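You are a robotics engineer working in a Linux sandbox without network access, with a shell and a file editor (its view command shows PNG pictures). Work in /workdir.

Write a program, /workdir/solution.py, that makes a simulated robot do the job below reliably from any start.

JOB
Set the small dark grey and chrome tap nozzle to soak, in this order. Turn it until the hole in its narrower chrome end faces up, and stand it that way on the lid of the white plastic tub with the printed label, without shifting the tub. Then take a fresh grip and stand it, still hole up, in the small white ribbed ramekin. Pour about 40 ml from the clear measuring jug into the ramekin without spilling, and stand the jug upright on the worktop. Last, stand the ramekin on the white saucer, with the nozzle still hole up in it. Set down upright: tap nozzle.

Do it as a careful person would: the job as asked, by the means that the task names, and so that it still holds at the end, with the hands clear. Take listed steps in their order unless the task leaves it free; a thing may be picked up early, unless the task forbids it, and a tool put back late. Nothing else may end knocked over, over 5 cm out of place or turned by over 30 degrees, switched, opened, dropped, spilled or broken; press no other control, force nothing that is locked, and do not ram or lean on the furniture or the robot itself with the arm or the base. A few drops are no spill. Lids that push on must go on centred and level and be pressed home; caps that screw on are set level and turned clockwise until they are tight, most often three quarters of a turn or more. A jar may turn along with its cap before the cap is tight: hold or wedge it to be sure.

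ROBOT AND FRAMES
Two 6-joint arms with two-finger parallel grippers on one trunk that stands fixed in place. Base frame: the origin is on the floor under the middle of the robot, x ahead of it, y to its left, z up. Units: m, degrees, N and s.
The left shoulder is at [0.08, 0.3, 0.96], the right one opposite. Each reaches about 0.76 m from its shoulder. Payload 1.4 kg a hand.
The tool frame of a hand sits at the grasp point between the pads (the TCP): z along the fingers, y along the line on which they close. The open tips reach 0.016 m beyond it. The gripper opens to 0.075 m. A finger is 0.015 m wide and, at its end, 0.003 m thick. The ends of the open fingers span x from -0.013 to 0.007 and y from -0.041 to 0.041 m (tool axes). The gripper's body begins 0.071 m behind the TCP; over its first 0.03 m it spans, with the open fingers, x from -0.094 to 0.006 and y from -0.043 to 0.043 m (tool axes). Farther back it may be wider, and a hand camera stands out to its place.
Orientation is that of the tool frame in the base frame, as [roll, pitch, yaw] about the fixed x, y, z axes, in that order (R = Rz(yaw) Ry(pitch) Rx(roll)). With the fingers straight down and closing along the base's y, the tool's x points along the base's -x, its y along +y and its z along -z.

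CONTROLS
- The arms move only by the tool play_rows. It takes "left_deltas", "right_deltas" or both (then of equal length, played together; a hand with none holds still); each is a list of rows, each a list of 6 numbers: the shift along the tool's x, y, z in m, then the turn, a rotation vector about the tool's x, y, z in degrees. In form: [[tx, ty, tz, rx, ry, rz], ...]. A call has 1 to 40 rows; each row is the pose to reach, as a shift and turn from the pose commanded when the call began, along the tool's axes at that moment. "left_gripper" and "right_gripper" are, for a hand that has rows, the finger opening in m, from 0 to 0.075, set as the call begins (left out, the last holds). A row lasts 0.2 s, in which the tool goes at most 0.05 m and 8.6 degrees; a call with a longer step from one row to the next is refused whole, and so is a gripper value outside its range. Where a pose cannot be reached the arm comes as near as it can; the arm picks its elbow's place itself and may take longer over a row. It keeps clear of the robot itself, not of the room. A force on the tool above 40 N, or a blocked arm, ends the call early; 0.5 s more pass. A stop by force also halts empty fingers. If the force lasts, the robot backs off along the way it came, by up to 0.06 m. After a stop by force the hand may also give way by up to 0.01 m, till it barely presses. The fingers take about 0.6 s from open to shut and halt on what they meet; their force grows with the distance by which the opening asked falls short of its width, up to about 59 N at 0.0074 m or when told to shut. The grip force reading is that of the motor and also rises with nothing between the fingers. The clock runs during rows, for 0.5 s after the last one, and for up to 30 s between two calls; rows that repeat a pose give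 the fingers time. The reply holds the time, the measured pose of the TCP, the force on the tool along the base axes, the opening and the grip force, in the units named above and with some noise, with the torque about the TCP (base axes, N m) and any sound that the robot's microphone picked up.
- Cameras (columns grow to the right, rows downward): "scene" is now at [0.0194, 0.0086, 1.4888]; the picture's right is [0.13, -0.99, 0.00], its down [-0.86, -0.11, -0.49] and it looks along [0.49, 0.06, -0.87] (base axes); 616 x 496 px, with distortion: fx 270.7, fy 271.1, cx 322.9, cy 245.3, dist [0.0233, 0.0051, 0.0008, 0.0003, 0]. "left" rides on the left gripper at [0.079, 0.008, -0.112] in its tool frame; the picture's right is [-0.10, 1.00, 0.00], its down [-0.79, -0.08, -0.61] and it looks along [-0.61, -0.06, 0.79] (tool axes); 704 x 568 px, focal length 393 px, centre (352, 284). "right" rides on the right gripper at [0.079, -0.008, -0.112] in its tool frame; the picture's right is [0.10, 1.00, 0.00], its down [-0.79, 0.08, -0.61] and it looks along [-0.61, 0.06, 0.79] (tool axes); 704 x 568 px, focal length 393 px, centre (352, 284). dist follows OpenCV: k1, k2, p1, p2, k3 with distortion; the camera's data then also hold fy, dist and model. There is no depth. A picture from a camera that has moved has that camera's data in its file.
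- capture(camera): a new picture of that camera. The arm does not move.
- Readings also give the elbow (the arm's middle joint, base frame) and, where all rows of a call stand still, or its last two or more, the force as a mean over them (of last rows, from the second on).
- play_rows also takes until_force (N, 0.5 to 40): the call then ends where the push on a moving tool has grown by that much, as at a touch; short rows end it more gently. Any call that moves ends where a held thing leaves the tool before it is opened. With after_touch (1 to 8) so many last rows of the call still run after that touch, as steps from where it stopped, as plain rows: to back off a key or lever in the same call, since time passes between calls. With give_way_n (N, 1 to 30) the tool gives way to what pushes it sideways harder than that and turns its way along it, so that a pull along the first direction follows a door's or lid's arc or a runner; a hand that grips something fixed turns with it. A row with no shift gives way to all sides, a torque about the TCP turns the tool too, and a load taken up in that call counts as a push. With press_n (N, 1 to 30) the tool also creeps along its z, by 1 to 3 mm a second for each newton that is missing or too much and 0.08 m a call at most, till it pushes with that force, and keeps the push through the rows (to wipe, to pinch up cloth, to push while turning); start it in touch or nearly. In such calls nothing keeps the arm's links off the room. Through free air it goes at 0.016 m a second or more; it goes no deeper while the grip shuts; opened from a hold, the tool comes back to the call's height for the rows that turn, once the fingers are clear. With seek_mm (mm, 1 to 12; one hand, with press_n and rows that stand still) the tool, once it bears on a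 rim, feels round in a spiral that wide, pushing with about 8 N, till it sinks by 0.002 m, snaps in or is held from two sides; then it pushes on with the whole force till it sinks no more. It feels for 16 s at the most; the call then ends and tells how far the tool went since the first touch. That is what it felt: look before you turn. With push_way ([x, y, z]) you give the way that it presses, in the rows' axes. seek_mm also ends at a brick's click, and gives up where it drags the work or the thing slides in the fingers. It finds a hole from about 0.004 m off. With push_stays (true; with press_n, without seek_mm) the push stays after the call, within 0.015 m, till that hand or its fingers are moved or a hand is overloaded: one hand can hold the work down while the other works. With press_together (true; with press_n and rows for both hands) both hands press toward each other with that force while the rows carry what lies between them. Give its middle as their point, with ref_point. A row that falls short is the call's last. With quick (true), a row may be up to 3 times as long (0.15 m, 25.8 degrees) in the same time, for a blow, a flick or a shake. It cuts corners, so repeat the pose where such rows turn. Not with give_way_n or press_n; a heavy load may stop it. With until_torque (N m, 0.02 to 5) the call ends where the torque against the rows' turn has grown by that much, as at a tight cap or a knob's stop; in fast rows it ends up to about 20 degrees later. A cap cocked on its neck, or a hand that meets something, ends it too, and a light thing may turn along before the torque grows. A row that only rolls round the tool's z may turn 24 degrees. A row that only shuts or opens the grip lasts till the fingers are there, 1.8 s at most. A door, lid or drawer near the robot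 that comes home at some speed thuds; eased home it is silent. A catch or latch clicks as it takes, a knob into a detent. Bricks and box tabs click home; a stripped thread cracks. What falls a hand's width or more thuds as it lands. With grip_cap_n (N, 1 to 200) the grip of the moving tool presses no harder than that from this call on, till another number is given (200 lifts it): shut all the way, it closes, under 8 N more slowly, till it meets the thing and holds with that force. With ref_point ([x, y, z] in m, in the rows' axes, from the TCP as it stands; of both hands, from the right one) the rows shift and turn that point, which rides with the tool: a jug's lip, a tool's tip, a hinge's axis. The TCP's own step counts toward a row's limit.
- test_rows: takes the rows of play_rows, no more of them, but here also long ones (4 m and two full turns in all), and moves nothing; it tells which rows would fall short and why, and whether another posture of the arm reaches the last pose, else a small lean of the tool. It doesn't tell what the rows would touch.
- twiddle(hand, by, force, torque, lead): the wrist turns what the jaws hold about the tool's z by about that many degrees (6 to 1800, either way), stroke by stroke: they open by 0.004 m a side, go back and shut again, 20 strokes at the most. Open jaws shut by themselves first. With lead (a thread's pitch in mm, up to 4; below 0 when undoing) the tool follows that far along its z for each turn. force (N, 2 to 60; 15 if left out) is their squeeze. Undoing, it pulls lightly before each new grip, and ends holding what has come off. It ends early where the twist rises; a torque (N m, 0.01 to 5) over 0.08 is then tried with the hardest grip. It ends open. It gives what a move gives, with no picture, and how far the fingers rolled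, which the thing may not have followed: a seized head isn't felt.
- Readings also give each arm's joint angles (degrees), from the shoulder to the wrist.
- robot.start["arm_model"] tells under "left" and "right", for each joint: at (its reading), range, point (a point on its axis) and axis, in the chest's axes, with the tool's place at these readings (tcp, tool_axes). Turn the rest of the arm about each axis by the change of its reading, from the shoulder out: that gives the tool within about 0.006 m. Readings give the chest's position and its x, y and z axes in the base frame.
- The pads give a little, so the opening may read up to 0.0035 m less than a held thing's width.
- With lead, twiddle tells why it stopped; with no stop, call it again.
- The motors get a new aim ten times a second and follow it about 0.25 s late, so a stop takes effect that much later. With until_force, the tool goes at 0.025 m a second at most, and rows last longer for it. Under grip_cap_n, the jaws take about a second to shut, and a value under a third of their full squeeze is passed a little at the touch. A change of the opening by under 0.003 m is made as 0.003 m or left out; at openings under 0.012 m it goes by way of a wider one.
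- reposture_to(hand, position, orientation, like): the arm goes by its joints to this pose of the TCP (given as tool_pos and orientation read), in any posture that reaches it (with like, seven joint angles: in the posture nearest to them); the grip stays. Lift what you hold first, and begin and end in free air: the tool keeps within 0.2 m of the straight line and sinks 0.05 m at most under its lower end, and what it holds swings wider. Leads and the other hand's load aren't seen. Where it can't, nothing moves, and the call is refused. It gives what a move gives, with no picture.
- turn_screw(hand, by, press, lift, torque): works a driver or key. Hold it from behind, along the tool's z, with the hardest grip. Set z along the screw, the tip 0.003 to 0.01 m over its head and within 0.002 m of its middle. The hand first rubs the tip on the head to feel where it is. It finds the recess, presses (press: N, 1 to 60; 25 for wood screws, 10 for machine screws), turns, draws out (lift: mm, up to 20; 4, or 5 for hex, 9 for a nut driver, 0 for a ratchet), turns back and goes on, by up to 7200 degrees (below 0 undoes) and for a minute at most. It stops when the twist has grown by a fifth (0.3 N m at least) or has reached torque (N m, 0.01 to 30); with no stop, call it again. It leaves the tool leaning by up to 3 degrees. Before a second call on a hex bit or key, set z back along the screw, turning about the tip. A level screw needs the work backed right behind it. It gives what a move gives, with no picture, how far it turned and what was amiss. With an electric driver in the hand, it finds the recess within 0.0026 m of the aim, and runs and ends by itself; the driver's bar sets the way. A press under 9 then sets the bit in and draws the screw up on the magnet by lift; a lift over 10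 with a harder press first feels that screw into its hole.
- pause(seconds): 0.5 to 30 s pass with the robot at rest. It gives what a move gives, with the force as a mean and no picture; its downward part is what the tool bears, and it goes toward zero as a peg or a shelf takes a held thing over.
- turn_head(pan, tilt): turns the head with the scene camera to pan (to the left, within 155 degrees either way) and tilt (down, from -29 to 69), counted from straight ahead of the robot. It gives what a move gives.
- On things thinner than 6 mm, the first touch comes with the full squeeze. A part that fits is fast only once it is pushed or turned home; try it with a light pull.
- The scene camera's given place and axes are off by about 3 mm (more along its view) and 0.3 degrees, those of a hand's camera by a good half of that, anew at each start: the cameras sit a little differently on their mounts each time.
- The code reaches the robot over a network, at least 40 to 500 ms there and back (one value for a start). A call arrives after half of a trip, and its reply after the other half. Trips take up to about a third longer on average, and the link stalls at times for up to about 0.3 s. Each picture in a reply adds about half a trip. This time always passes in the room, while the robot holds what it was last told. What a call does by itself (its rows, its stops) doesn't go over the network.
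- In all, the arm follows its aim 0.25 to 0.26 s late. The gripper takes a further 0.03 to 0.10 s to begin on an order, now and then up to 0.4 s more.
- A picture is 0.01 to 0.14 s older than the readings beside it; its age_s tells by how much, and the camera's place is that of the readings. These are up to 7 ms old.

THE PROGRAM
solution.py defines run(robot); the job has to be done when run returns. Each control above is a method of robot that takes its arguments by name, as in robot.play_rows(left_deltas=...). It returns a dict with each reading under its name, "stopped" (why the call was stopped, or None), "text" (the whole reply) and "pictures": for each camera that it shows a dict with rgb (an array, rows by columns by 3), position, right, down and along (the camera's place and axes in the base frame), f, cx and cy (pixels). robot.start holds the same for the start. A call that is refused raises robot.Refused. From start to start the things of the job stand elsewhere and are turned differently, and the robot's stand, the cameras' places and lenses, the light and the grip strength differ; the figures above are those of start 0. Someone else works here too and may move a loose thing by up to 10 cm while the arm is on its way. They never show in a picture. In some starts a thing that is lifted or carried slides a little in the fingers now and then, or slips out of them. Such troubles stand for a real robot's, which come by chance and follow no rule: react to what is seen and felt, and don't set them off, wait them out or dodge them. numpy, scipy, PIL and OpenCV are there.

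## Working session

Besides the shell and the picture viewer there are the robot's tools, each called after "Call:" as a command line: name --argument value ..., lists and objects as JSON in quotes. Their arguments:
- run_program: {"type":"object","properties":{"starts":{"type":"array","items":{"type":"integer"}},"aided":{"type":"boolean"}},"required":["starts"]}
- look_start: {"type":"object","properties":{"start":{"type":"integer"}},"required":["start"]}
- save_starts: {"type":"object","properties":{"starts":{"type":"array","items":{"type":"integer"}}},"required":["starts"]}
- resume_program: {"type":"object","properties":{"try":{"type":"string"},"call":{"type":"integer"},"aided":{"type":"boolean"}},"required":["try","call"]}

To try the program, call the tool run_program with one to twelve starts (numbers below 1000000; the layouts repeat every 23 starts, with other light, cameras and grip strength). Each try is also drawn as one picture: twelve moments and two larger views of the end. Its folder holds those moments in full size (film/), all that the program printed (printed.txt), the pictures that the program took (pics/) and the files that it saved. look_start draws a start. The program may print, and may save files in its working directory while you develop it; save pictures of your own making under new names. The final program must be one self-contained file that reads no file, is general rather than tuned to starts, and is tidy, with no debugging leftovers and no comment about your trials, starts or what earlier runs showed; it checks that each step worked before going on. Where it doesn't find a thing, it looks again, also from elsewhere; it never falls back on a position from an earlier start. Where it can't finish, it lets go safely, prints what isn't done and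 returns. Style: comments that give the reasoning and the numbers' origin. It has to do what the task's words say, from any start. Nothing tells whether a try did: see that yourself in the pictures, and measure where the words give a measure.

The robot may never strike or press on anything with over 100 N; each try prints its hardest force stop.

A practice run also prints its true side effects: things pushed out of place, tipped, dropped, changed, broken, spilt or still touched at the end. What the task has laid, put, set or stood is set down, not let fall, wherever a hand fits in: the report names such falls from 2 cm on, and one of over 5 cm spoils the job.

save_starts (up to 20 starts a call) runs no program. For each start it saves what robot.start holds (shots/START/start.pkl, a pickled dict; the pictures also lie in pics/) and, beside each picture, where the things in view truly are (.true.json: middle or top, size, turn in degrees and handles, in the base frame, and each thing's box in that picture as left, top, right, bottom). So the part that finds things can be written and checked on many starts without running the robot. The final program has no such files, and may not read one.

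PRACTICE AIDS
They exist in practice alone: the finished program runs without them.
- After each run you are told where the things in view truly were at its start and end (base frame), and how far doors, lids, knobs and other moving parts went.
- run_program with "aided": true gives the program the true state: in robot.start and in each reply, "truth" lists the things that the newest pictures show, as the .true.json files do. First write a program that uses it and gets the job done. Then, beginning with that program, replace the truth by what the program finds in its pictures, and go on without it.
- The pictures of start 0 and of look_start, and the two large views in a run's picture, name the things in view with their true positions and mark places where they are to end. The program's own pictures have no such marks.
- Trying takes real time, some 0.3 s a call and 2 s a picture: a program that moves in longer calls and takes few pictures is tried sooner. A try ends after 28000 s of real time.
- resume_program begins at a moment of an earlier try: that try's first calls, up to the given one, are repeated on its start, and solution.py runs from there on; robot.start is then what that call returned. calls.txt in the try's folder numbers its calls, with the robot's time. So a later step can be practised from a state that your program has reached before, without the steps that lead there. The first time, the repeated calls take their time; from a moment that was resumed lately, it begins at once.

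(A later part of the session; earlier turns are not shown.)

```bash
cd /workdir && cat src/p5_motion.py
```

```text
# ---------------------------------------------------------------- moving
# The joints are springs with friction, so a command has to lead the posture that is wanted:
# by the load's torque over the stiffness, by the friction in the direction of travel, and by
# whatever else the last move showed. Both figures were fitted to commands against readings.

STIFFNESS = np.array([80, 80, 80, 10, 10, 10])  # N m a radian
FRICTION = np.array([0.16, 0.15, 0.42, 0.36, 0.14, 0.24]) * DEG
FRICTION_BY_REACH = np.array([0, 1.2, 0, 0, 0, 0]) * DEG  # more for each metre that the wrist is out
FLEX = 0.12 * DEG  # how much each newton of load may bend an arm without the readings telling
BRISK, CALM, GENTLE = (0.03, 6 * DEG), (0.012, 3 * DEG), (0.004, 1.5 * DEG)  # the most that a row goes
PARKED = np.array([-85, -10, 85, 70, 90, 0]) * DEG  # swung outward, out of the head's view
ALOFT = WORKTOP + 0.2  # a hand above this clears the jug, the tallest thing about
OTHER = {"left": "right", "right": "left"}


Taken = namedtuple("Taken", "pose floor opening width")  # where a load stood; the finger gap before and after


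class Trouble(Exception):
    """A step did not work out; the text tells why."""


def paced(path, pace):
    """Rows along a path of poses, which speed up and slow down smoothly."""
    steps = difference(path[1:], path[:-1])
    costs = np.maximum(np.linalg.norm(steps[:, :3], axis=1) / pace[0], np.linalg.norm(steps[:, 3:], axis=1) / pace[1])
    walked = np.append(0, np.cumsum(costs + 1e-9))
    ramp = min(3, int(walked[-1]))  # rows of speeding up, and as many of slowing down
    count = int(np.ceil(walked[-1])) + ramp
    speeds = np.minimum(np.minimum(np.arange(1, count + 1), np.arange(count, 0, -1)), ramp + 1)
    places = np.interp(np.cumsum(speeds) / speeds.sum() * walked[-1], walked, np.arange(len(path)))
    before = np.minimum(places.astype(int), len(steps) - 1)
    return nudge(path[before], steps[before] * (places - before)[:, None])


def apart(body, other):
    """The least distance between two sets of balls; the first may be a stack of sets."""
    (centres, radii), (places, sizes) = body, other
    least = np.inf
    for place, size in zip(places, sizes):
        least = np.minimum(least, (np.linalg.norm(centres - place, axis=-1) - radii).min(-1) - size)
    return least


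def raised_by(height, pose):
    return shift(np.asarray(height, float)[..., None] * Z) @ pose


def drawn_back(distance, tool):
    return tool @ shift(-np.asarray(distance, float)[..., None] * Z)


def cheapest_way(cost, start, goal):
    """The chain of neighbouring cells with the least sum of costs, as rows of indices; and that sum."""
    total = np.full(cost.shape, np.inf)
    total[goal] = 0
    for _ in range(2 * sum(cost.shape)):
        total = np.minimum(total, minimum_filter(total, 3) + cost)
    steps = np.stack(grid(*[[-1, 0, 1]] * cost.ndim), -1)
    chain = [start]
    while 0 < total[tuple(chain[-1])] < np.inf:
        near = np.clip(chain[-1] + steps, 0, np.array(cost.shape) - 1)
        chain.append(near[total[tuple(near.T)].argmin()])
    return np.array(chain), total[start]


class Rig:
    """The robot, moved in true poses: the world model turns them into what the arms should read."""

    def __init__(self, robot):
        self.robot = robot
        self.readings = dict(robot.start)
        self.world = World({hand: inverse(self.read(hand)) @ View(hand, robot.start["pictures"][hand]).given
                            for hand in SIDE})
        self.aim = {hand: self.q(hand) for hand in SIDE}  # the last command, as joint angles
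        self.heading = {hand: np.zeros(6) for hand in SIDE}  # the way that each joint last went
        self.rest = {hand: np.zeros(6) for hand in SIDE}  # the lead that load and friction don't explain
        self.held = {}  # hand: (name of the thing, its pose in the tool frame)
        self.taken = {}  # hand: how its load was taken
        self.swaying = False  # whether an arm has just made more than a gentle move

    def call(self, control, **arguments):
        """Use a control. Raises Trouble if the call is stopped or a load is lost."""
        reply = getattr(self.robot, control)(**arguments)
        self.readings.update(reply)
        stopped = reply.get("stopped")
        for hand in SIDE:
            if stopped and hand + "_deltas" in arguments:
                self.aim[hand] = self.q(hand)  # a stop makes the measured pose the command
                self.heading[hand], self.rest[hand] = np.zeros((2, 6))
            if hand in self.held and self.gap(hand) < self.taken[hand].width / 2:
                below = self.load(hand)
                name, _ = self.held.pop(hand)
                self.world.leave(name, below, WORKTOP)
                raise Trouble(f"the {name} slipped out of the {hand} hand")
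        if stopped:
            raise Trouble(f"a move was stopped: {stopped}")
        return reply

    def q(self, hand):
        return np.array(self.readings[hand + "_joint angles"])[JOINTS] * DEG

    def gap(self, hand):
        return self.readings[hand + "_finger_gap"]

    def read(self, hand):
        angles = np.array(self.readings[hand + "_orientation"]) * DEG
        return shift(self.readings[hand + "_tool_pos"]) @ spin(Z, angles[2]) @ spin(Y, angles[1]) @ spin(X, angles[0])

    def tool(self, hand):
        return self.world.arm(hand, self.q(hand))[0]

    def load(self, hand):
        """The pose of what a hand holds."""
        return self.tool(hand) @ self.held[hand][1]

    # ---- rows

    def give(self, hand, q):
        """The lead that each joint needs for each newton of the load's weight."""
        name, hold = self.held[hand]
        nearby = q[..., None, :] + 1e-4 * np.vstack([np.zeros(6), np.eye(6)])
        heights = origin(forward(hand, nearby)[0] @ hold @ shift(WEIGHTS[name][1] * Z))[..., 2]
        return (heights[..., 1:] - heights[..., :1]) / 1e-4 / STIFFNESS

    def sag(self, hand, q):
        return WEIGHTS[self.held[hand][0]][0] * self.give(hand, q) if hand in self.held else 0 * q

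    def command(self, hand, aims, pace, gap=None):
        """Play rows through the given aims. Rows count from the last command, so that is kept track of."""
        path = forward(hand, np.vstack([self.aim[hand], aims]))[0]
        base, rows = path[0], paced(path, pace)
        self.swaying = pace != GENTLE
        for first in range(0, len(rows), 40):
            deltas = inverse(base) @ rows[first:first + 40]
            arguments = {hand + "_deltas": np.hstack([origin(deltas), rotvec_of(deltas) / DEG]).tolist()}
            if gap is not None:
                arguments[hand + "_gripper"] = gap
            base = base @ deltas[-1]
            self.aim[hand] = aims[-1] if first + 40 >= len(rows) else backward(hand, base)[0]
            self.call("play_rows", **arguments)

    def play(self, hand, way, pace, gap=None, learn=True):
        """Run through joint readings. `learn` takes the miss at the end into the lead of the next move."""
        last = way[-1] - np.vstack([self.q(hand), way])[-6:][0]
        self.heading[hand] = np.where(np.abs(last) > 0.1 * DEG, np.sign(last), self.heading[hand])
        reach = np.linalg.norm((forward(hand, way[-1])[1][2] - arm_base(hand))[:2])
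        friction = (FRICTION + FRICTION_BY_REACH * reach) * self.heading[hand]
        self.command(hand, way + self.sag(hand, way) + friction + self.rest[hand], pace, gap)
        if learn:  # only a part of it, as friction scatters
            self.rest[hand] = self.rest[hand] + 0.6 * (way[-1] - self.q(hand))

    def follow(self, hand, path, pace=CALM, **options):
        if self.world.ease(hand, path).min() < -DEG:
            raise Trouble(f"the {hand} arm can't reach where it has to")
        self.play(hand, self.world.readings_for(hand, path)[0], pace, **options)

    def slide(self, hand, goal, pace=CALM, **options):
        """Go straight to a pose."""
        self.follow(hand, blend(self.tool(hand), goal, 9)[1:], pace, **options)

    def settle(self, hand, goal, within=0.002, tries=3):
        """Correct what sag and friction leave of the way to a pose."""
        for _ in range(tries):
            miss = difference(goal, self.tool(hand))
            if np.linalg.norm(miss[:3]) < within and np.linalg.norm(miss[3:]) < within / 0.1:
                break
            self.slide(hand, goal, GENTLE)

    def grip(self, hand, gap, force=200):
        self.call("play_rows", **{hand + "_deltas": [[0.0] * 6] * 2, hand + "_gripper": gap, "grip_cap_n": force})

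    # ---- keeping clear

    def body(self, hand, q, gap, load=None):
        """An arm with its hand and load, as the centres and radii of balls."""
        tool, joints = self.world.arm(hand, q)
        parts = hand_balls(gap)
        if load:
            name, hold = load
            parts = np.vstack([parts, np.column_stack([carry(hold, LOADS[name][:, :3]), LOADS[name][:, 3]])])
        centres, radii = arm_balls(joints)
        return np.concatenate([carry(tool, parts[:, :3]), centres], -2), np.append(parts[:, 3], radii)

    def parked(self, hand):
        return np.abs(self.q(hand) - PARKED).max() < 10 * DEG

    def room(self, hand, q, gap, load=None, ignore=()):
        """How far an arm at the readings q stays from the things, the worktop and the other arm."""
        body = self.body(hand, q, gap, load)
        room = self.world.room(*body, ignore)
        other = OTHER[hand]
        if not self.parked(other):
            room = np.minimum(room, apart(body, self.body(other, self.q(other), self.gap(other), self.held.get(other))))
        return room

    def comfort(self, hand, poses, gap, wanted, ignore=(), load=None):
        """1 for poses with 15 degrees left at each joint and the wanted room; below 0 for impossible ones."""
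        score = np.minimum(self.world.ease(hand, poses) / (15 * DEG), 1.0)
        able = score > 0
        if able.any():
            room = self.room(hand, self.world.readings_for(hand, poses[able])[0], gap, load, ignore)
            score[able] = np.minimum(score[able], room / wanted)
        return score

    # ---- ways through the room

    def go(self, hand, ways, pace, gap=None, wide=0.03):
        """Take the first of several ways that keeps `wide` clear, but for its ends, or else the clearest."""
        best = np.inf, None
        for way in ways:
            room = self.room(hand, way, max(self.gap(hand), gap or 0), self.held.get(hand))
            gone = np.append(0, np.cumsum(np.abs(np.diff(way, axis=0)).max(1)))
            wanted = np.minimum(wide, np.minimum(room[0] + 0.06 * gone, room[-1] + 0.06 * (gone[-1] - gone)))
            lack = (wanted - room).max()
            if lack < best[0]:
                best = lack, way
            if lack < 0.004:
                break
        if best[0] > 0.75 * wide:
            raise Trouble(f"the {hand} arm finds no clear way")
        self.play(hand, best[1], pace, gap)

    def tipped_back(self, hand, q, height):
        """The posture with the shoulder tipped back until the hand and its load are above a height."""
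        postures = q - np.arange(0, max(q[1] - LOWEST[1] - 8 * DEG, DEG), 2 * DEG)[:, None] * np.eye(6)[1]
        centres, radii = self.body(hand, postures, OPEN, self.held.get(hand))
        lowest = (centres[..., 2] - radii)[:, :-6].min(-1)  # the last six balls are the arm's
        return postures[np.argmax(np.minimum(lowest, height))]

    def swing(self, hand, goal, pace=BRISK, gap=None):
        """Go by the joints to a posture, lifting the arm over whatever is in the way."""
        def ways(start):
            for height in (0, *(ALOFT + np.arange(-0.1, 0.11, 0.04))):
                corners = [start, self.tipped_back(hand, start, height), self.tipped_back(hand, goal, height), goal]
                yield np.vstack([np.linspace(a, b, 20) for a, b in zip(corners, corners[1:]) if (a != b).any()])

        self.rest[hand] = np.zeros(6)
        self.go(hand, ways(self.q(hand)), pace, gap)

    def travel(self, hand, goal, pace=BRISK, gap=None):
        self.swing(hand, self.world.readings_for(hand, goal)[0], pace, gap)

    def route(self, hand, load, start, goal, ignore=()):
        """A way for an upright load between two poses, round things rather than over them. Also its cost."""
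        whole = difference(goal, start)
        count = int(np.ceil(max(np.linalg.norm(whole[:3]) / 0.02, np.linalg.norm(whole[3:]) / (10 * DEG), 1)))
        sideways = level(azimuth_of(whole[:3]) + np.pi / 2)

        def poses(along, aside, up, twist):  # in cells of 2 cm, 1.5 cm and 10 degrees
            off = np.column_stack([0.02 * (aside - 6)[:, None] * sideways + 0.015 * up[:, None] * Z, (twist - 3)[:, None] * 10 * DEG * Z])
            return nudge(nudge(start, along[:, None] / count * whole), off) @ inverse(load[1])

        shape = count + 1, 13, 8, 7
        _, aside, up, twist = cells = grid(*map(np.arange, shape))
        comfort = self.comfort(hand, poses(*cells), 0.01, 0.03, ["worktop", *ignore], load)
        cost = 1 + 2.5 * up + 0.1 * (np.abs(aside - 6) + np.abs(twist - 3)) + 100 * (1 - comfort) ** 2
        cost[comfort < 0.1] = np.inf
        chain, total = cheapest_way(cost.reshape(shape), (0, 6, 0, 3), (count, 6, 0, 3))
        chain = np.pad(chain, [(2, 2), (0, 0)], "edge")
        return poses(*gaussian_filter1d(chain.astype(float), 0.6, 0, mode="nearest").T), total

    def ferry(self, hand, goal, ignore=()):
        path, cost = self.route(hand, self.held[hand], self.load(hand), goal, ignore)
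        if not np.isfinite(cost):
            raise Trouble(f"there is no clear way for the {self.held[hand][0]}")
        self.follow(hand, path)

    def park(self, hand):
        if not self.parked(hand):
            self.swing(hand, PARKED)

    # ---- taking and setting down

    def take(self, hand, name, widths, force, hold=None):
        """Shut the fingers on a part whose width should read between two figures."""
        opening = self.gap(hand)
        self.grip(hand, 0.0, force)
        if DEBUG: print('gap', self.gap(hand), SHOW(name))
        if not widths[0] <= self.gap(hand) <= widths[1]:
            self.grip(hand, opening)
            raise Trouble(f"the fingers missed the {name}")
        pose = self.world.pose(name)
        self.taken[hand] = Taken(pose, self.world.floor.pop(name), opening, self.gap(hand))
        self.held[hand] = name, inverse(self.tool(hand)) @ pose if hold is None else hold
        self.world.loosen((hand, "joints"), FLEX * WEIGHTS[name][0])

    def lift(self, hand, height):
        """Raise a load straight up to a height above where it stood."""
        goal = raised_by(self.taken[hand].pose[2, 3] + height - self.load(hand)[2, 3], self.tool(hand))
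        self.slide(hand, goal, GENTLE)
        self.settle(hand, goal, 0.004, 2)

    def set_down(self, hand, place, floor):
        """Lower a load till it stands, which it should in the pose `place`, and let go of it."""
        name, hold = self.held[hand]
        goal = place @ inverse(hold)
        self.slide(hand, raised_by(0.022, goal))
        self.settle(hand, raised_by(0.022, goal), 0.004)
        self.slide(hand, raised_by(0.012, goal), GENTLE)
        self.settle(hand, raised_by(0.012, goal), 0.0025, 2)
        self.slide(hand, goal, GENTLE, learn=False)
        # The force readings are too rough to feel the touch. But the arm is soft, so it stays behind
        # once the load stands. Easing its lead presses straight down, where a lower aim would shove.
        for _ in range(6):
            above = self.load(hand)[2, 3] - place[2, 3]
            q = self.world.readings_for(hand, raised_by(above, goal))[0]
            give = self.give(hand, q)
            self.play(hand, q[None] - 0.005 * give / (STIFFNESS * give ** 2).sum(), GENTLE, learn=False)
            if DEBUG: print('   press', (origin(self.load(hand)) - origin(place)) * 1e3, round(above * 1e3, 1))
            if self.load(hand)[2, 3] - place[2, 3] > above - 0.0015:
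                break
        else:
            raise Trouble(f"the {name} met nothing to stand on")
        if above > 0.012:
            raise Trouble(f"something is in the {name}'s way")
        # Slacken the arm first, or it would spring when the fingers open.
        stood = self.load(hand)
        del self.held[hand]
        self.heading[hand], self.rest[hand] = np.zeros((2, 6))
        self.world.loosen((hand, "joints"), FLEX * WEIGHTS[name][0])
        self.play(hand, self.q(hand)[None], GENTLE, learn=False)
        self.grip(hand, self.taken[hand].opening + 0.004)
        if DEBUG: print('stood', origin(stood), angle_between(stood[:3, 2], Z) / DEG, SHOW(name))
        self.world.leave(name, stood, floor)
        self.withdraw(hand)

    def withdraw(self, hand, distance=0.05):
        """Take the hand off a thing: back along the fingers or upward, whichever way is clearest."""
        tool = self.tool(hand)
        ways = unit(-tool[:3, 2] + np.array([0, 0.5, 1, 3, 30])[:, None] * Z)
        paths = shift(ways[:, None] * np.linspace(0, distance, 9)[1:, None]) @ tool
        able = np.cumprod(self.world.ease(hand, paths) > 0, -1).sum(-1)
        room = self.room(hand, self.world.readings_for(hand, paths)[0], self.gap(hand), self.held.get(hand))
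        best = np.argmax(0.002 * able + np.minimum(room, 0.004).mean(-1) - 0.0003 * np.arange(len(ways)))
        if DEBUG and best: print('   withdraw', best, able, np.minimum(room, 0.004).mean(-1) * 1e3)
        if able[best]:
            self.follow(hand, paths[best, :able[best]])

    # ---- pictures

    def view(self, camera):
        """A new picture, with the robot's own parts and its loads masked out."""
        if self.swaying and camera != "scene":  # by up to 15 mm, which dies away in 0.6 s
            self.swaying = False
            self.call("pause", seconds=0.7)
        view = View(camera, self.call("capture", camera=camera)["pictures"][camera])
        view.q = None if camera == "scene" else self.q(camera)
        view.pose = self.world.camera(view, self.world.x)
        for hand in SIDE:
            tool, joints = self.world.arm(hand, self.q(hand))
            parts = [carry(tool, part) for part in hand_parts(self.gap(hand))]
            if hand != camera:
                cube = 0.045 * np.stack(grid([-1, 1], [-1, 1], [-1, 1]), -1)
                chain = [arm_base(hand), *joints, origin(tool @ shift([-0.044, 0, -0.11]))]
                parts += [np.vstack([a + cube, b + cube]) for a, b in zip(chain, chain[1:])]
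            for part in parts:
                view.free &= 1 - view.cover(part, 5)
        view.with_loads = view.free.copy()
        for hand, (name, _) in self.held.items():
            view.free &= 1 - view.cover(carry(self.load(hand), BODIES[name][::4]), 8)
        return view

    def vantages(self, hand, target, distance, pitch, azimuth=None):
        """Tool poses whose camera looks at a point, and how far each is from the one asked for."""
        if azimuth is None:
            azimuth = azimuth_of(target - arm_base(hand))
        aside, steeper, farther = grid(np.arange(-60, 61, 15) * DEG, np.arange(-18, 37, 6) * DEG, [0, 0.04, 0.08, 0.14])
        ray = np.array([-0.3, 0, 0.954])  # the middle of the picture's part that the fingers leave free
        eye = origin(self.world.mounts[hand]) + (distance + farther[:, None]) * ray
        poses = shift(target) @ pointing(azimuth + aside, pitch + steeper) @ shift(-eye)
        return poses, 0.3 * np.abs(aside) + np.abs(steeper) + 2.5 * farther

    def look(self, hand, target, distance, pitch=25 * DEG, azimuth=None):
        """Bring a hand's camera before a point and take a picture."""
        poses, cost = self.vantages(hand, target, distance, pitch, azimuth)
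        comfort = self.comfort(hand, poses, OPEN, 0.07, load=self.held.get(hand))
        if comfort.max() < 0.3:
            raise Trouble(f"the {hand} hand can't get a view")
        best = poses[np.argmin(cost + 10 * np.maximum(0.5 - comfort, 0))]
        self.travel(hand, best, *((CALM, None) if hand in self.held else (BRISK, OPEN)))
        return self.view(hand)
```

```bash
cd /workdir && cat src/p6_nozzle.py src/p7_jug.py
```

```text
# ---------------------------------------------------------------- keeping track of the white things

WORK_AREA = np.array([0.6, -0.05, WORKTOP]), (0.3, 0.52)  # middle and half widths of the worktop within reach
MOVED = 0.13  # someone may shift a thing by 10 cm


def seat(world, name):
    """The middle of the surface on which a white thing bears another."""
    return world.where(name) + SEATS[name] * Z


def seek(world, view, name, middle, half):
    """Take a white thing's place from a picture. Tells whether it was found."""
    place = find_white(world, view, name, middle, half)
    if place is not None:
        world.put(name, place, middle[2])
    return place is not None


def survey(rig, names):
    """Seek things with the head, the idle arms being out of its view."""
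    world = rig.world
    for hand in set(SIDE) - set(rig.held):
        rig.park(hand)
    for pan, tilt in ((0, 52), (-15, 44), (15, 44)):
        rig.call("turn_head", pan=pan, tilt=tilt)
        view = rig.view("scene")
        seen = world.see(view)
        names = [name for name in names if not seen.get(name)]
        for name in names:
            world.floor.pop(name, None)
        for name in set(seen) - set(names):
            if not seen[name]:  # not asked for, but it seems to have been moved
                seek(world, view, name, world.where(name), MOVED)
        names = [name for name in names if name == "jug" or not seek(world, view, name, *WORK_AREA)]
        world.see(view)
        if "jug" in names:
            place, rim, _ = find_jug(world, view, *WORK_AREA)
            if DEBUG: print('jug', place, rim, _, SHOW('jug'))
            if rim > 0.68:  # chance lines reach 0.6
                world.put("jug", place)
                names.remove("jug")
        if not names:
            return
    if names != ["ramekin"] or "saucer" not in world.floor:
        raise Trouble("can't find the " + " or the ".join(names))
    world.put("ramekin", world.where("saucer")[:2], seat(world, "saucer")[2])  # there it shows only from close by


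def spot(rig, view, name):
    """Whether a picture shows a white thing, at its place or moved from it."""
    world = rig.world
    if world.see(view).get(name):
        return True
    regions = [(world.where(name) * [1, 1, 0] + WORKTOP * Z, MOVED)]
    if name == "ramekin" and "saucer" in world.floor:
        regions.append((seat(world, "saucer"), 0.03))
    return any(seek(world, view, name, *region) and world.see(view).get(name) for region in regions)


def visit(rig, hand, name, distance=0.25, pitch=25 * DEG):
    """Have a close look at a white thing, wherever it is by now. Returns the picture."""
    for _ in range(3):
        before = rig.world.where(name)
        view = rig.look(hand, before + RINGS[name][-1][1] / 2 * Z, distance, pitch)
        if not spot(rig, view, name):
            survey(rig, [name])
        elif np.linalg.norm(rig.world.where(name) - before) < 0.04:
            return view
    raise Trouble(f"can't get a clear view of the {name}")


def prepare(rig):
    """Clear the head's view, find the white things, and learn how each camera sits."""
    for hand in SIDE:
        rig.play(hand, np.linspace(rig.q(hand), rig.tipped_back(hand, rig.q(hand), ALOFT), 9), BRISK, OPEN)
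        rig.park(hand)
    survey(rig, ["bowl", "saucer", "tub", "ramekin", "jug"])  # the large ones first: they could pass for a small one
    for hand in SIDE:
        rig.world.see_fingers(View(hand, rig.call("capture", camera=hand)["pictures"][hand]), rig.gap(hand))


def orient(rig, hand):
    """Learn an arm's errors from a wide view: among several things, one that was moved can't mislead."""
    world = rig.world
    slot = world.slot[hand, "joints"]
    for distance in (0.38, 0.44, 0.34):
        if world.covariance[slot[3], slot[3]] < (1.5 * DEG) ** 2:
            return
        names = ["tub", "saucer", "bowl" if hand == "right" else "ramekin"]
        world.see(rig.look(hand, np.mean([world.where(name) for name in names], 0), distance, 30 * DEG))


def in_place(rig, hand, name):
    """Check from where the hand is that nobody has moved a thing; the head looks if the hand can't."""
    world = rig.world
    before = world.where(name)
    for camera in (hand, "scene"):
        seen = world.see(rig.view(camera), name)
        there = seen.get(name, seen.get(world.host) if name == "nozzle" else None)
        if DEBUG and (not there or not all(seen.values())): print('  confirm', name, camera, seen, (world.where(name) - before)[:2] * 1e3)
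        if np.linalg.norm(world.where(name) - before) > 0.015:
            return False
        if there:
            return True
    return there is None  # hidden from both: then only the touch will tell


def reach_for(rig, hand, name, grip, gap, back):
    """Bring the open hand to a grip on a thing; back(distance, pose) tells the way that it comes."""
    world = rig.world
    rig.travel(hand, back(0.05, world.pose(name) @ grip), gap=gap)
    if not in_place(rig, hand, name):
        raise Trouble(f"the {name} is not where it was")
    for distance in (0.03, 0.0):
        goal = back(distance, world.pose(name) @ grip)
        rig.slide(hand, goal, GENTLE)
        rig.settle(hand, goal, tries=2)
    if DEBUG: d = difference(goal, rig.tool(hand)); print('  at', d[:3] * 1e3, d[3:] / DEG, world.pose(name)[:3, 3], SHOW(name))


def put_back(rig, hand):
    """Set a load down where it was taken, or on the nearest free spot if something stands there by now."""
    name, hold = rig.held[hand]
    place, floor = rig.taken[hand][:2]
    if name == "nozzle":
        rig.travel(hand, drawn_back(0.04, place @ inverse(hold)), CALM)
    else:
        offsets = places_about(np.zeros(3), 0.08, 0.01)
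        places = shift(offsets) @ place
        comfort = rig.comfort(hand, places @ inverse(hold), HANDLE_GAP, 0.015, ["worktop"], (name, hold))
        place = places[np.argmax(np.minimum(comfort, 0.6) - 3 * np.linalg.norm(offsets, axis=1))]
        rig.ferry(hand, raised_by(CARRIED, place))
    rig.set_down(hand, place, floor)


# ---------------------------------------------------------------- the nozzle

NOZZLE_GAP = 0.044  # 6 mm to spare on each side of the thread
THREAD = shift(0.047 * Z)  # where the pads take the nozzle


def nozzle_grip(around, pitch, roll):
    """A grip on the thread, in the nozzle's frame. The tips reach 6 mm past the nozzle's axis."""
    return THREAD @ pointing(around, pitch, roll) @ shift(-0.01 * Z)


def nozzle_views(rig, hand):
    """Pictures of where the nozzle may be, the nearest to its last place first.

    Each comes with what would bear the nozzle there, and with the middle and half width of the region.
    """
    world = rig.world
    last = world.where("nozzle" if "nozzle" in world.floor else "bowl")
    tiles = places_about(last * [1, 1, 0] + WORKTOP * Z, 0.42, 0.14)
    tiles = tiles[(np.abs(tiles - WORK_AREA[0])[:, :2] < WORK_AREA[1]).all(1)]
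    regions = [(host, seat(world, host), 0.05) for host in RINGS] + [(None, tile, -0.01) for tile in tiles]
    for host, middle, size in sorted(regions, key=lambda region: np.linalg.norm((region[1] - last)[:2]) - region[2]):
        if host:
            for distance, pitch in ((0.22, 20 * DEG), (0.2, 2 * DEG)):
                view = visit(rig, hand, host, distance, pitch)
                yield view, host, seat(world, host), {"bowl": 0.024, "ramekin": 0.02}.get(host, 0.04)
        elif rig.comfort(hand, rig.vantages(hand, middle, 0.27, 0.0)[0], OPEN, 0.07).max() > 0.5:
            view = rig.look(hand, middle, 0.27, 0.0)
            world.see(view)
            yield view, None, middle, 0.09


def locate_nozzle(rig, hand):
    """Find the nozzle, and whether it stands or lies. Returns the picture."""
    world = rig.world
    for view, host, middle, half in nozzle_views(rig, hand):
        found = [(*find_nozzle(world, view, host, middle, half, lying), lying) for lying in (False, True)]
        if DEBUG: print('nozzle', host, middle, [(round(f[0], 2), f[1]) for f in found], SHOW('nozzle'))
        fits, place, lying = max(found, key=lambda entry: entry[0])
        if fits > 0.67:  # right fits reach 0.74 and more, those in the wrong attitude 0.65 at most
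            world.host, world.lying = host, lying
            world.put("nozzle", place, middle[2])
            world.see(view, "nozzle")
            return view
    raise Trouble("can't find the nozzle")


def standing_poses(rig, hand, point, grips):
    """For each grip that points along x, the best tool pose to stand the nozzle at a point, and its comfort."""
    # The nozzle may lean a little as it is let go, if that eases the wrist: it topples only from 35 degrees.
    sides, leans = grid(np.arange(-180, 180, 6) * DEG, np.array([0, 3, 6]) * DEG)
    feet = raised_by(0.018 * np.sin(leans), shift(point) @ spin(Z, sides))
    poses = feet @ spin(Y, leans) @ grips[:, None]
    ways = np.stack([poses, raised_by(0.05, poses), drawn_back(0.03, poses)], -3)
    comfort = np.minimum(rig.comfort(hand, ways[..., 1:, :, :], NOZZLE_GAP, 0.02, ["nozzle"]).min(-1),
                         rig.comfort(hand, poses, NOZZLE_GAP, 0.008, ["nozzle"]))
    aside = np.abs(wrap(sides - azimuth_of(point - arm_base(hand))))
    best = np.argmax(comfort - 0.1 * aside - 3 * leans, -1)
    return poses[np.arange(len(best)), best], comfort[np.arange(len(best)), best]


def plan_nozzle(rig, hand, point):
    """A grip that suits both taking the nozzle and standing it at a point.

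    Returns its comfort, the grip to come with, and the grip as it will be once the jaws have shut.
    """
    world = rig.world
    # In the bowl the hand can only slant with its slim camera side toward the wall, hence both rolls.
    pitch, roll = grid(np.arange(40, 96, 5) * DEG, [0, np.pi]) if world.lying else grid(np.arange(20, 61, 5) * DEG, [0])
    stand = standing_poses(rig, hand, point, nozzle_grip(0 * pitch, pitch, roll))[1]
    if world.lying:  # the jaws turn it into line as they shut, so the hand may come a little askew
        around, skew = grid(np.arange(-42, 43, 3) * DEG, np.array([0, -10, 10]) * DEG)
    else:
        around, skew = grid(np.arange(-180, 180, 10) * DEG, [0.0])
    nozzle = world.pose("nozzle")
    grips = nozzle_grip(around, pitch[:, None], roll[:, None])
    poses = spin(Z, skew, origin(nozzle @ THREAD)) @ nozzle @ grips
    take = rig.comfort(hand, drawn_back([0, 0.025, 0.05], poses[..., None, :, :]), NOZZLE_GAP, 0.004, ["nozzle"]).min(-1)
    aside = around if world.lying else wrap(azimuth_of(poses[..., :3, 2]) - azimuth_of(origin(nozzle) - arm_base(hand)))
    cost = np.abs(skew) + 0.1 * np.abs(aside) + 0.2 * np.abs(pitch - 35 * DEG)[:, None]
    comfort = np.minimum(take, stand[:, None])
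    k, n = np.unravel_index(np.argmax(comfort - cost), cost.shape)
    if DEBUG: print('plan', pitch[k] / DEG, roll[k] / DEG, around[n] / DEG, skew[n] / DEG, take[k, n], stand[k])
    return comfort[k, n], inverse(nozzle) @ poses[k, n], grips[k, n]


def check_nozzle_hold(rig, hand):
    """Measure how the nozzle sits in the fingers, which may change while it is carried."""
    view = rig.view(hand)
    hold = rig.held[hand][1]
    view.free = view.with_loads
    tool = rig.tool(hand)

    def pose(z):
        return tool @ nudge(hold @ THREAD, z) @ inverse(THREAD)

    def trace(feature, z):
        points, normals, kind, contrast = outline_of(feature, view, pose(z))
        clear = sample(view.free, view.project(carry(pose(z), points))) > 0
        return Trace("nozzle", view, lambda z: view.project(carry(pose(z), points[clear])),
                     normals[clear], kind, contrast, 2.0)

    def traces(z):
        from_above = carry(inverse(pose(z)), [origin(view.pose)])[0, 2] > NOZZLE_LENGTH + 0.04
        return [trace(feature, z) for feature in (("nozzle", "hole") if from_above else ("nozzle",))]

    z = fit_hold(traces, "nozzle", 0.004, 7 * DEG)
    if z is not None:
        rig.held[hand] = "nozzle", inverse(tool) @ pose(z)
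    if DEBUG: print('  est', origin(rig.load(hand) @ shift(0.029 * Z)), angle_between(rig.load(hand)[:3, 2], Z) / DEG, SHOW('nozzle'))


def stand_nozzle(rig, target):
    """Take the nozzle from where it is, and stand it hole up on the tub or in the ramekin."""
    world, hand = rig.world, "right"
    rig.park("left")
    orient(rig, hand)
    visit(rig, hand, target)
    locate_nozzle(rig, hand)
    if world.lying and target != "tub":  # the grip that turns it up would not fit into the ramekin
        stand_nozzle(rig, "tub")
    comfort, grip, aligned = plan_nozzle(rig, hand, seat(world, target))
    if comfort < 0.1:
        raise Trouble("no grip on the nozzle can be reached")
    reach_for(rig, hand, "nozzle", grip, NOZZLE_GAP, drawn_back)
    rig.take(hand, "nozzle", (0.028, 0.035), 40, inverse(aligned))
    world.host = None
    rig.withdraw(hand, 0.04) if world.lying else rig.lift(hand, 0.03)

    def standing():
        grip = inverse(rig.held[hand][1])
        grip = spin(Z, -azimuth_of(grip[:3, 2])) @ grip
        return standing_poses(rig, hand, seat(world, target), grip[None])[0][0]

    for _ in range(3):
        rig.travel(hand, raised_by(0.05, standing()), CALM)
        check_nozzle_hold(rig, hand)
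        if in_place(rig, hand, target):
            break
        visit(rig, hand, target)
    else:
        raise Trouble(f"the {target} won't stay put")
    rig.set_down(hand, standing() @ rig.held[hand][1], seat(world, target)[2])
    if DEBUG: print('left', SHOW('nozzle', target))
    locate_nozzle(rig, hand)
    if world.host != target or world.lying:
        raise Trouble("the nozzle didn't stay standing")


def keep_nozzle_up(rig):
    """See that the nozzle stands hole up in the ramekin, and stand it there again if not. Returns a picture of it."""
    view = locate_nozzle(rig, "right")
    if rig.world.host == "ramekin" and not rig.world.lying:
        return view
    stand_nozzle(rig, "ramekin")
    return visit(rig, "right", "ramekin")
# ---------------------------------------------------------------- the jug

HANDLE_GAP, WALL_GAP = 0.03, 0.022
# The jaws take the handle's bar from the side, one finger passing between it and the jug. The
# finger's slanting back has to stay under the handle's bridge, and the camera above the worktop:
# that leaves a pitch of about 65 degrees, 6 cm up the bar.
HANDLE_GRIP = shift([0.094, 0, 0.06]) @ pointing(-90 * DEG, 65 * DEG) @ shift(-0.01 * Z)
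CARRIED = 0.02  # how high a full vessel is carried: it would land upright if it slipped
LIP_HEIGHT = WORKTOP + 0.072  # 2.6 cm above the ramekin's rim, and just above the nozzle
DRY_TILT = 48 * DEG  # up to this tilt the jug keeps half a litre


def wall_grip(radius, top, around, way, pitch, depth=0.02):
    """A pinch on the wall of a round vessel, in its frame; `way` is 1 or -1 for the way that the hand faces."""
    # A finger is a wedge of 48 degrees. It bears 2 mm behind the middle of where it crosses the rim,
    # and that point is put on the wall.
    ahead = depth * (np.tan(pitch) - np.tan(48 * DEG - pitch)) / 2 + 0.002
    tip = np.stack(np.broadcast_arrays(radius, way * ahead, top - depth), -1)
    return spin(Z, around) @ shift(tip) @ pointing(way * np.pi / 2, pitch) @ shift(-0.016 * Z)


def landing(world, heading):
    """Where the stream is to enter the ramekin: it runs along the gap beside the nozzle, where that is wider."""
    middle, nozzle = world.where("ramekin"), world.where("nozzle")
    aside = level(heading + np.pi / 2)
    off = ((nozzle - middle) * aside).sum(-1, keepdims=True)
    return middle + aside * (off - np.where(off > -0.002, 1, -1) * (RAMEKIN_INSIDE + 0.009)) / 2


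def pouring(spot, heading, tilt):
    """The jug's poses for pouring onto a spot, toward an azimuth. It tilts about its lip, as low as its foot allows."""
    heading, tilt = np.broadcast_arrays(heading, tilt)
    # The stream lands 0 to 1 cm ahead of the lip. While nothing can run, the jug keeps farther off.
    back = 0.01 + 0.07 * np.clip(1 - tilt / DRY_TILT, 0, 1)
    lip = spot + (LIP_HEIGHT - WORKTOP) * Z - back[..., None] * level(heading)
    poses = shift(lip) @ spin(Z, heading + np.pi) @ spin(Y, -tilt) @ shift(-LIP)
    foot = origin(poses @ shift(-JUG_FOOT * X))[..., 2]
    return raised_by(np.maximum(WORKTOP + CARRIED - foot, 0), poses)


def plan_pour(rig, hand, grip):
    """The best azimuth to pour toward with a grip, and its comfort."""
    headings = np.arange(-180, 180, 6) * DEG
    poses = pouring(landing(rig.world, headings[:, None]), headings[:, None], np.arange(0, 91, 10) * DEG) @ grip
    comfort = rig.comfort(hand, poses, 0.01, 0.015, ["jug"], ("jug", inverse(grip))).min(-1)
    natural = azimuth_of(rig.world.where("ramekin") - arm_base(hand)) + azimuth_of(grip[:3, 2])
    best = np.argmax(comfort - 0.2 * np.abs(wrap(headings - natural)))
    return headings[best], comfort[best]


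def locate_jug(rig, hand):
    """Find how the jug stands and is turned. Its spout is faint, so two views have to agree."""
    world = rig.world
    turns = []
    for aside in np.array([-15, 25, -45, 5, 50, -30]) * DEG:
        before = world.where("jug")
        view = rig.look(hand, before + JUG_HEIGHT * Z, 0.22, 15 * DEG, azimuth_of(before - arm_base(hand)) + aside)
        world.see(view)
        place, rim, spout = find_jug(world, view, before, MOVED)
        if DEBUG: print('  jug', place[:2], place[2] / DEG, rim, spout, SHOW('jug'))
        if rim < FOUND:
            survey(rig, ["jug"])
            continue
        if np.linalg.norm(place[:2] - before[:2]) > 0.02:
            turns = []
        if not turns or abs(wrap(place[2] - world.x[world.slot["jug"]][2])) > 6 * DEG:
            world.put("jug", place)
        world.see(view, "jug")
        if spout > 0.5:
            if any(abs(wrap(place[2] - earlier)) < 6 * DEG for earlier in turns):
                return
            turns.append(place[2])
    raise Trouble("can't make out the jug's spout")


def handle_comfort(rig, hand, poses):
    """How well the hand can take the jug by its handle and lift it, in each of these poses."""
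    tools = poses @ HANDLE_GRIP
    ways = np.stack([tools, drawn_back(0.05, tools), raised_by(CARRIED, tools)], -3)
    return rig.comfort(hand, ways, HANDLE_GAP, 0.015, ["jug"]).min(-1)


def plan_turn(rig, hand):
    """A pinch on the jug's rim and a turn that brings the handle to the hand, or as near as one stroke can."""
    world = rig.world
    jug = world.pose("jug")
    turns = np.arange(-180, 181, 5) * DEG
    value = np.minimum(handle_comfort(rig, hand, jug @ spin(Z, turns)), 1.0)
    side = azimuth_of(origin(jug) - arm_base(hand)) + 100 * DEG  # the middle of the turns that suit the arm
    left = np.abs(wrap(azimuth_of(jug[:3, 0]) + turns - side))
    around, way, pitch = grid(np.arange(-140, 141, 10) * DEG, [-1, 1], np.array([24, 40]) * DEG)
    grips = wall_grip(JUG_RADIUS - 0.002, JUG_HEIGHT, around, way, pitch)
    tools = (jug @ spin(Z, turns)) @ grips[:, None]
    able = rig.comfort(hand, raised_by([0.0, 0.03], tools[..., None, :, :]), WALL_GAP, 0.02, ["jug"]).min(-1)
    handle = carry(raised_by(0.01, jug @ spin(Z, turns)), HANDLE)
    able = np.minimum(able, world.room(handle, 0.01, ["jug"]) / 0.01)
    middle = len(turns) // 2
    for half in (able[:, middle:], able[:, middle::-1]):  # a stroke is as good as its worst part
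        half[:] = np.minimum.accumulate(half, 1)
    score = np.minimum(able, 0.6) + 0.5 * np.clip(value, 0, 1) - 0.3 * left - 0.05 * np.abs(turns) - 0.5 * pitch[:, None]
    score[(able < 0.25) | (np.abs(around) < 40 * DEG)[:, None]] = -np.inf  # the handle is in the way there
    k, n = np.unravel_index(np.argmax(score), score.shape)
    if DEBUG: print('turn', around[k] / DEG, way[k], pitch[k] / DEG, turns[n] / DEG, able[k, n], value[n], left[n] / DEG)
    if not np.isfinite(score[k, n]) or n == middle:
        raise Trouble("the jug's handle can't be turned toward the hand")
    return grips[k], turns[n]


def turn_jug(rig, hand):
    """Pinch the jug's rim, lift it a little and turn it on the spot."""
    world = rig.world
    grip, angle = plan_turn(rig, hand)
    reach_for(rig, hand, "jug", grip, WALL_GAP, raised_by)
    start = world.pose("jug")
    rig.take(hand, "jug", (0.0015, 0.008), 200)
    rig.lift(hand, 0.015)
    rig.follow(hand, raised_by(0.015, start @ spin(Z, np.linspace(0, angle, 24)) @ grip))
    rig.set_down(hand, start @ spin(Z, angle), WORKTOP)


def take_jug(rig, hand):
    world = rig.world
    orient(rig, hand)
    for _ in range(5):
        locate_jug(rig, hand)
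        if handle_comfort(rig, hand, world.pose("jug")) > 0.6:
            reach_for(rig, hand, "jug", HANDLE_GRIP, HANDLE_GAP, drawn_back)
            rig.take(hand, "jug", (0.005, 0.013), 200)
            return
        turn_jug(rig, hand)
    raise Trouble("the jug's handle stays out of reach")
```

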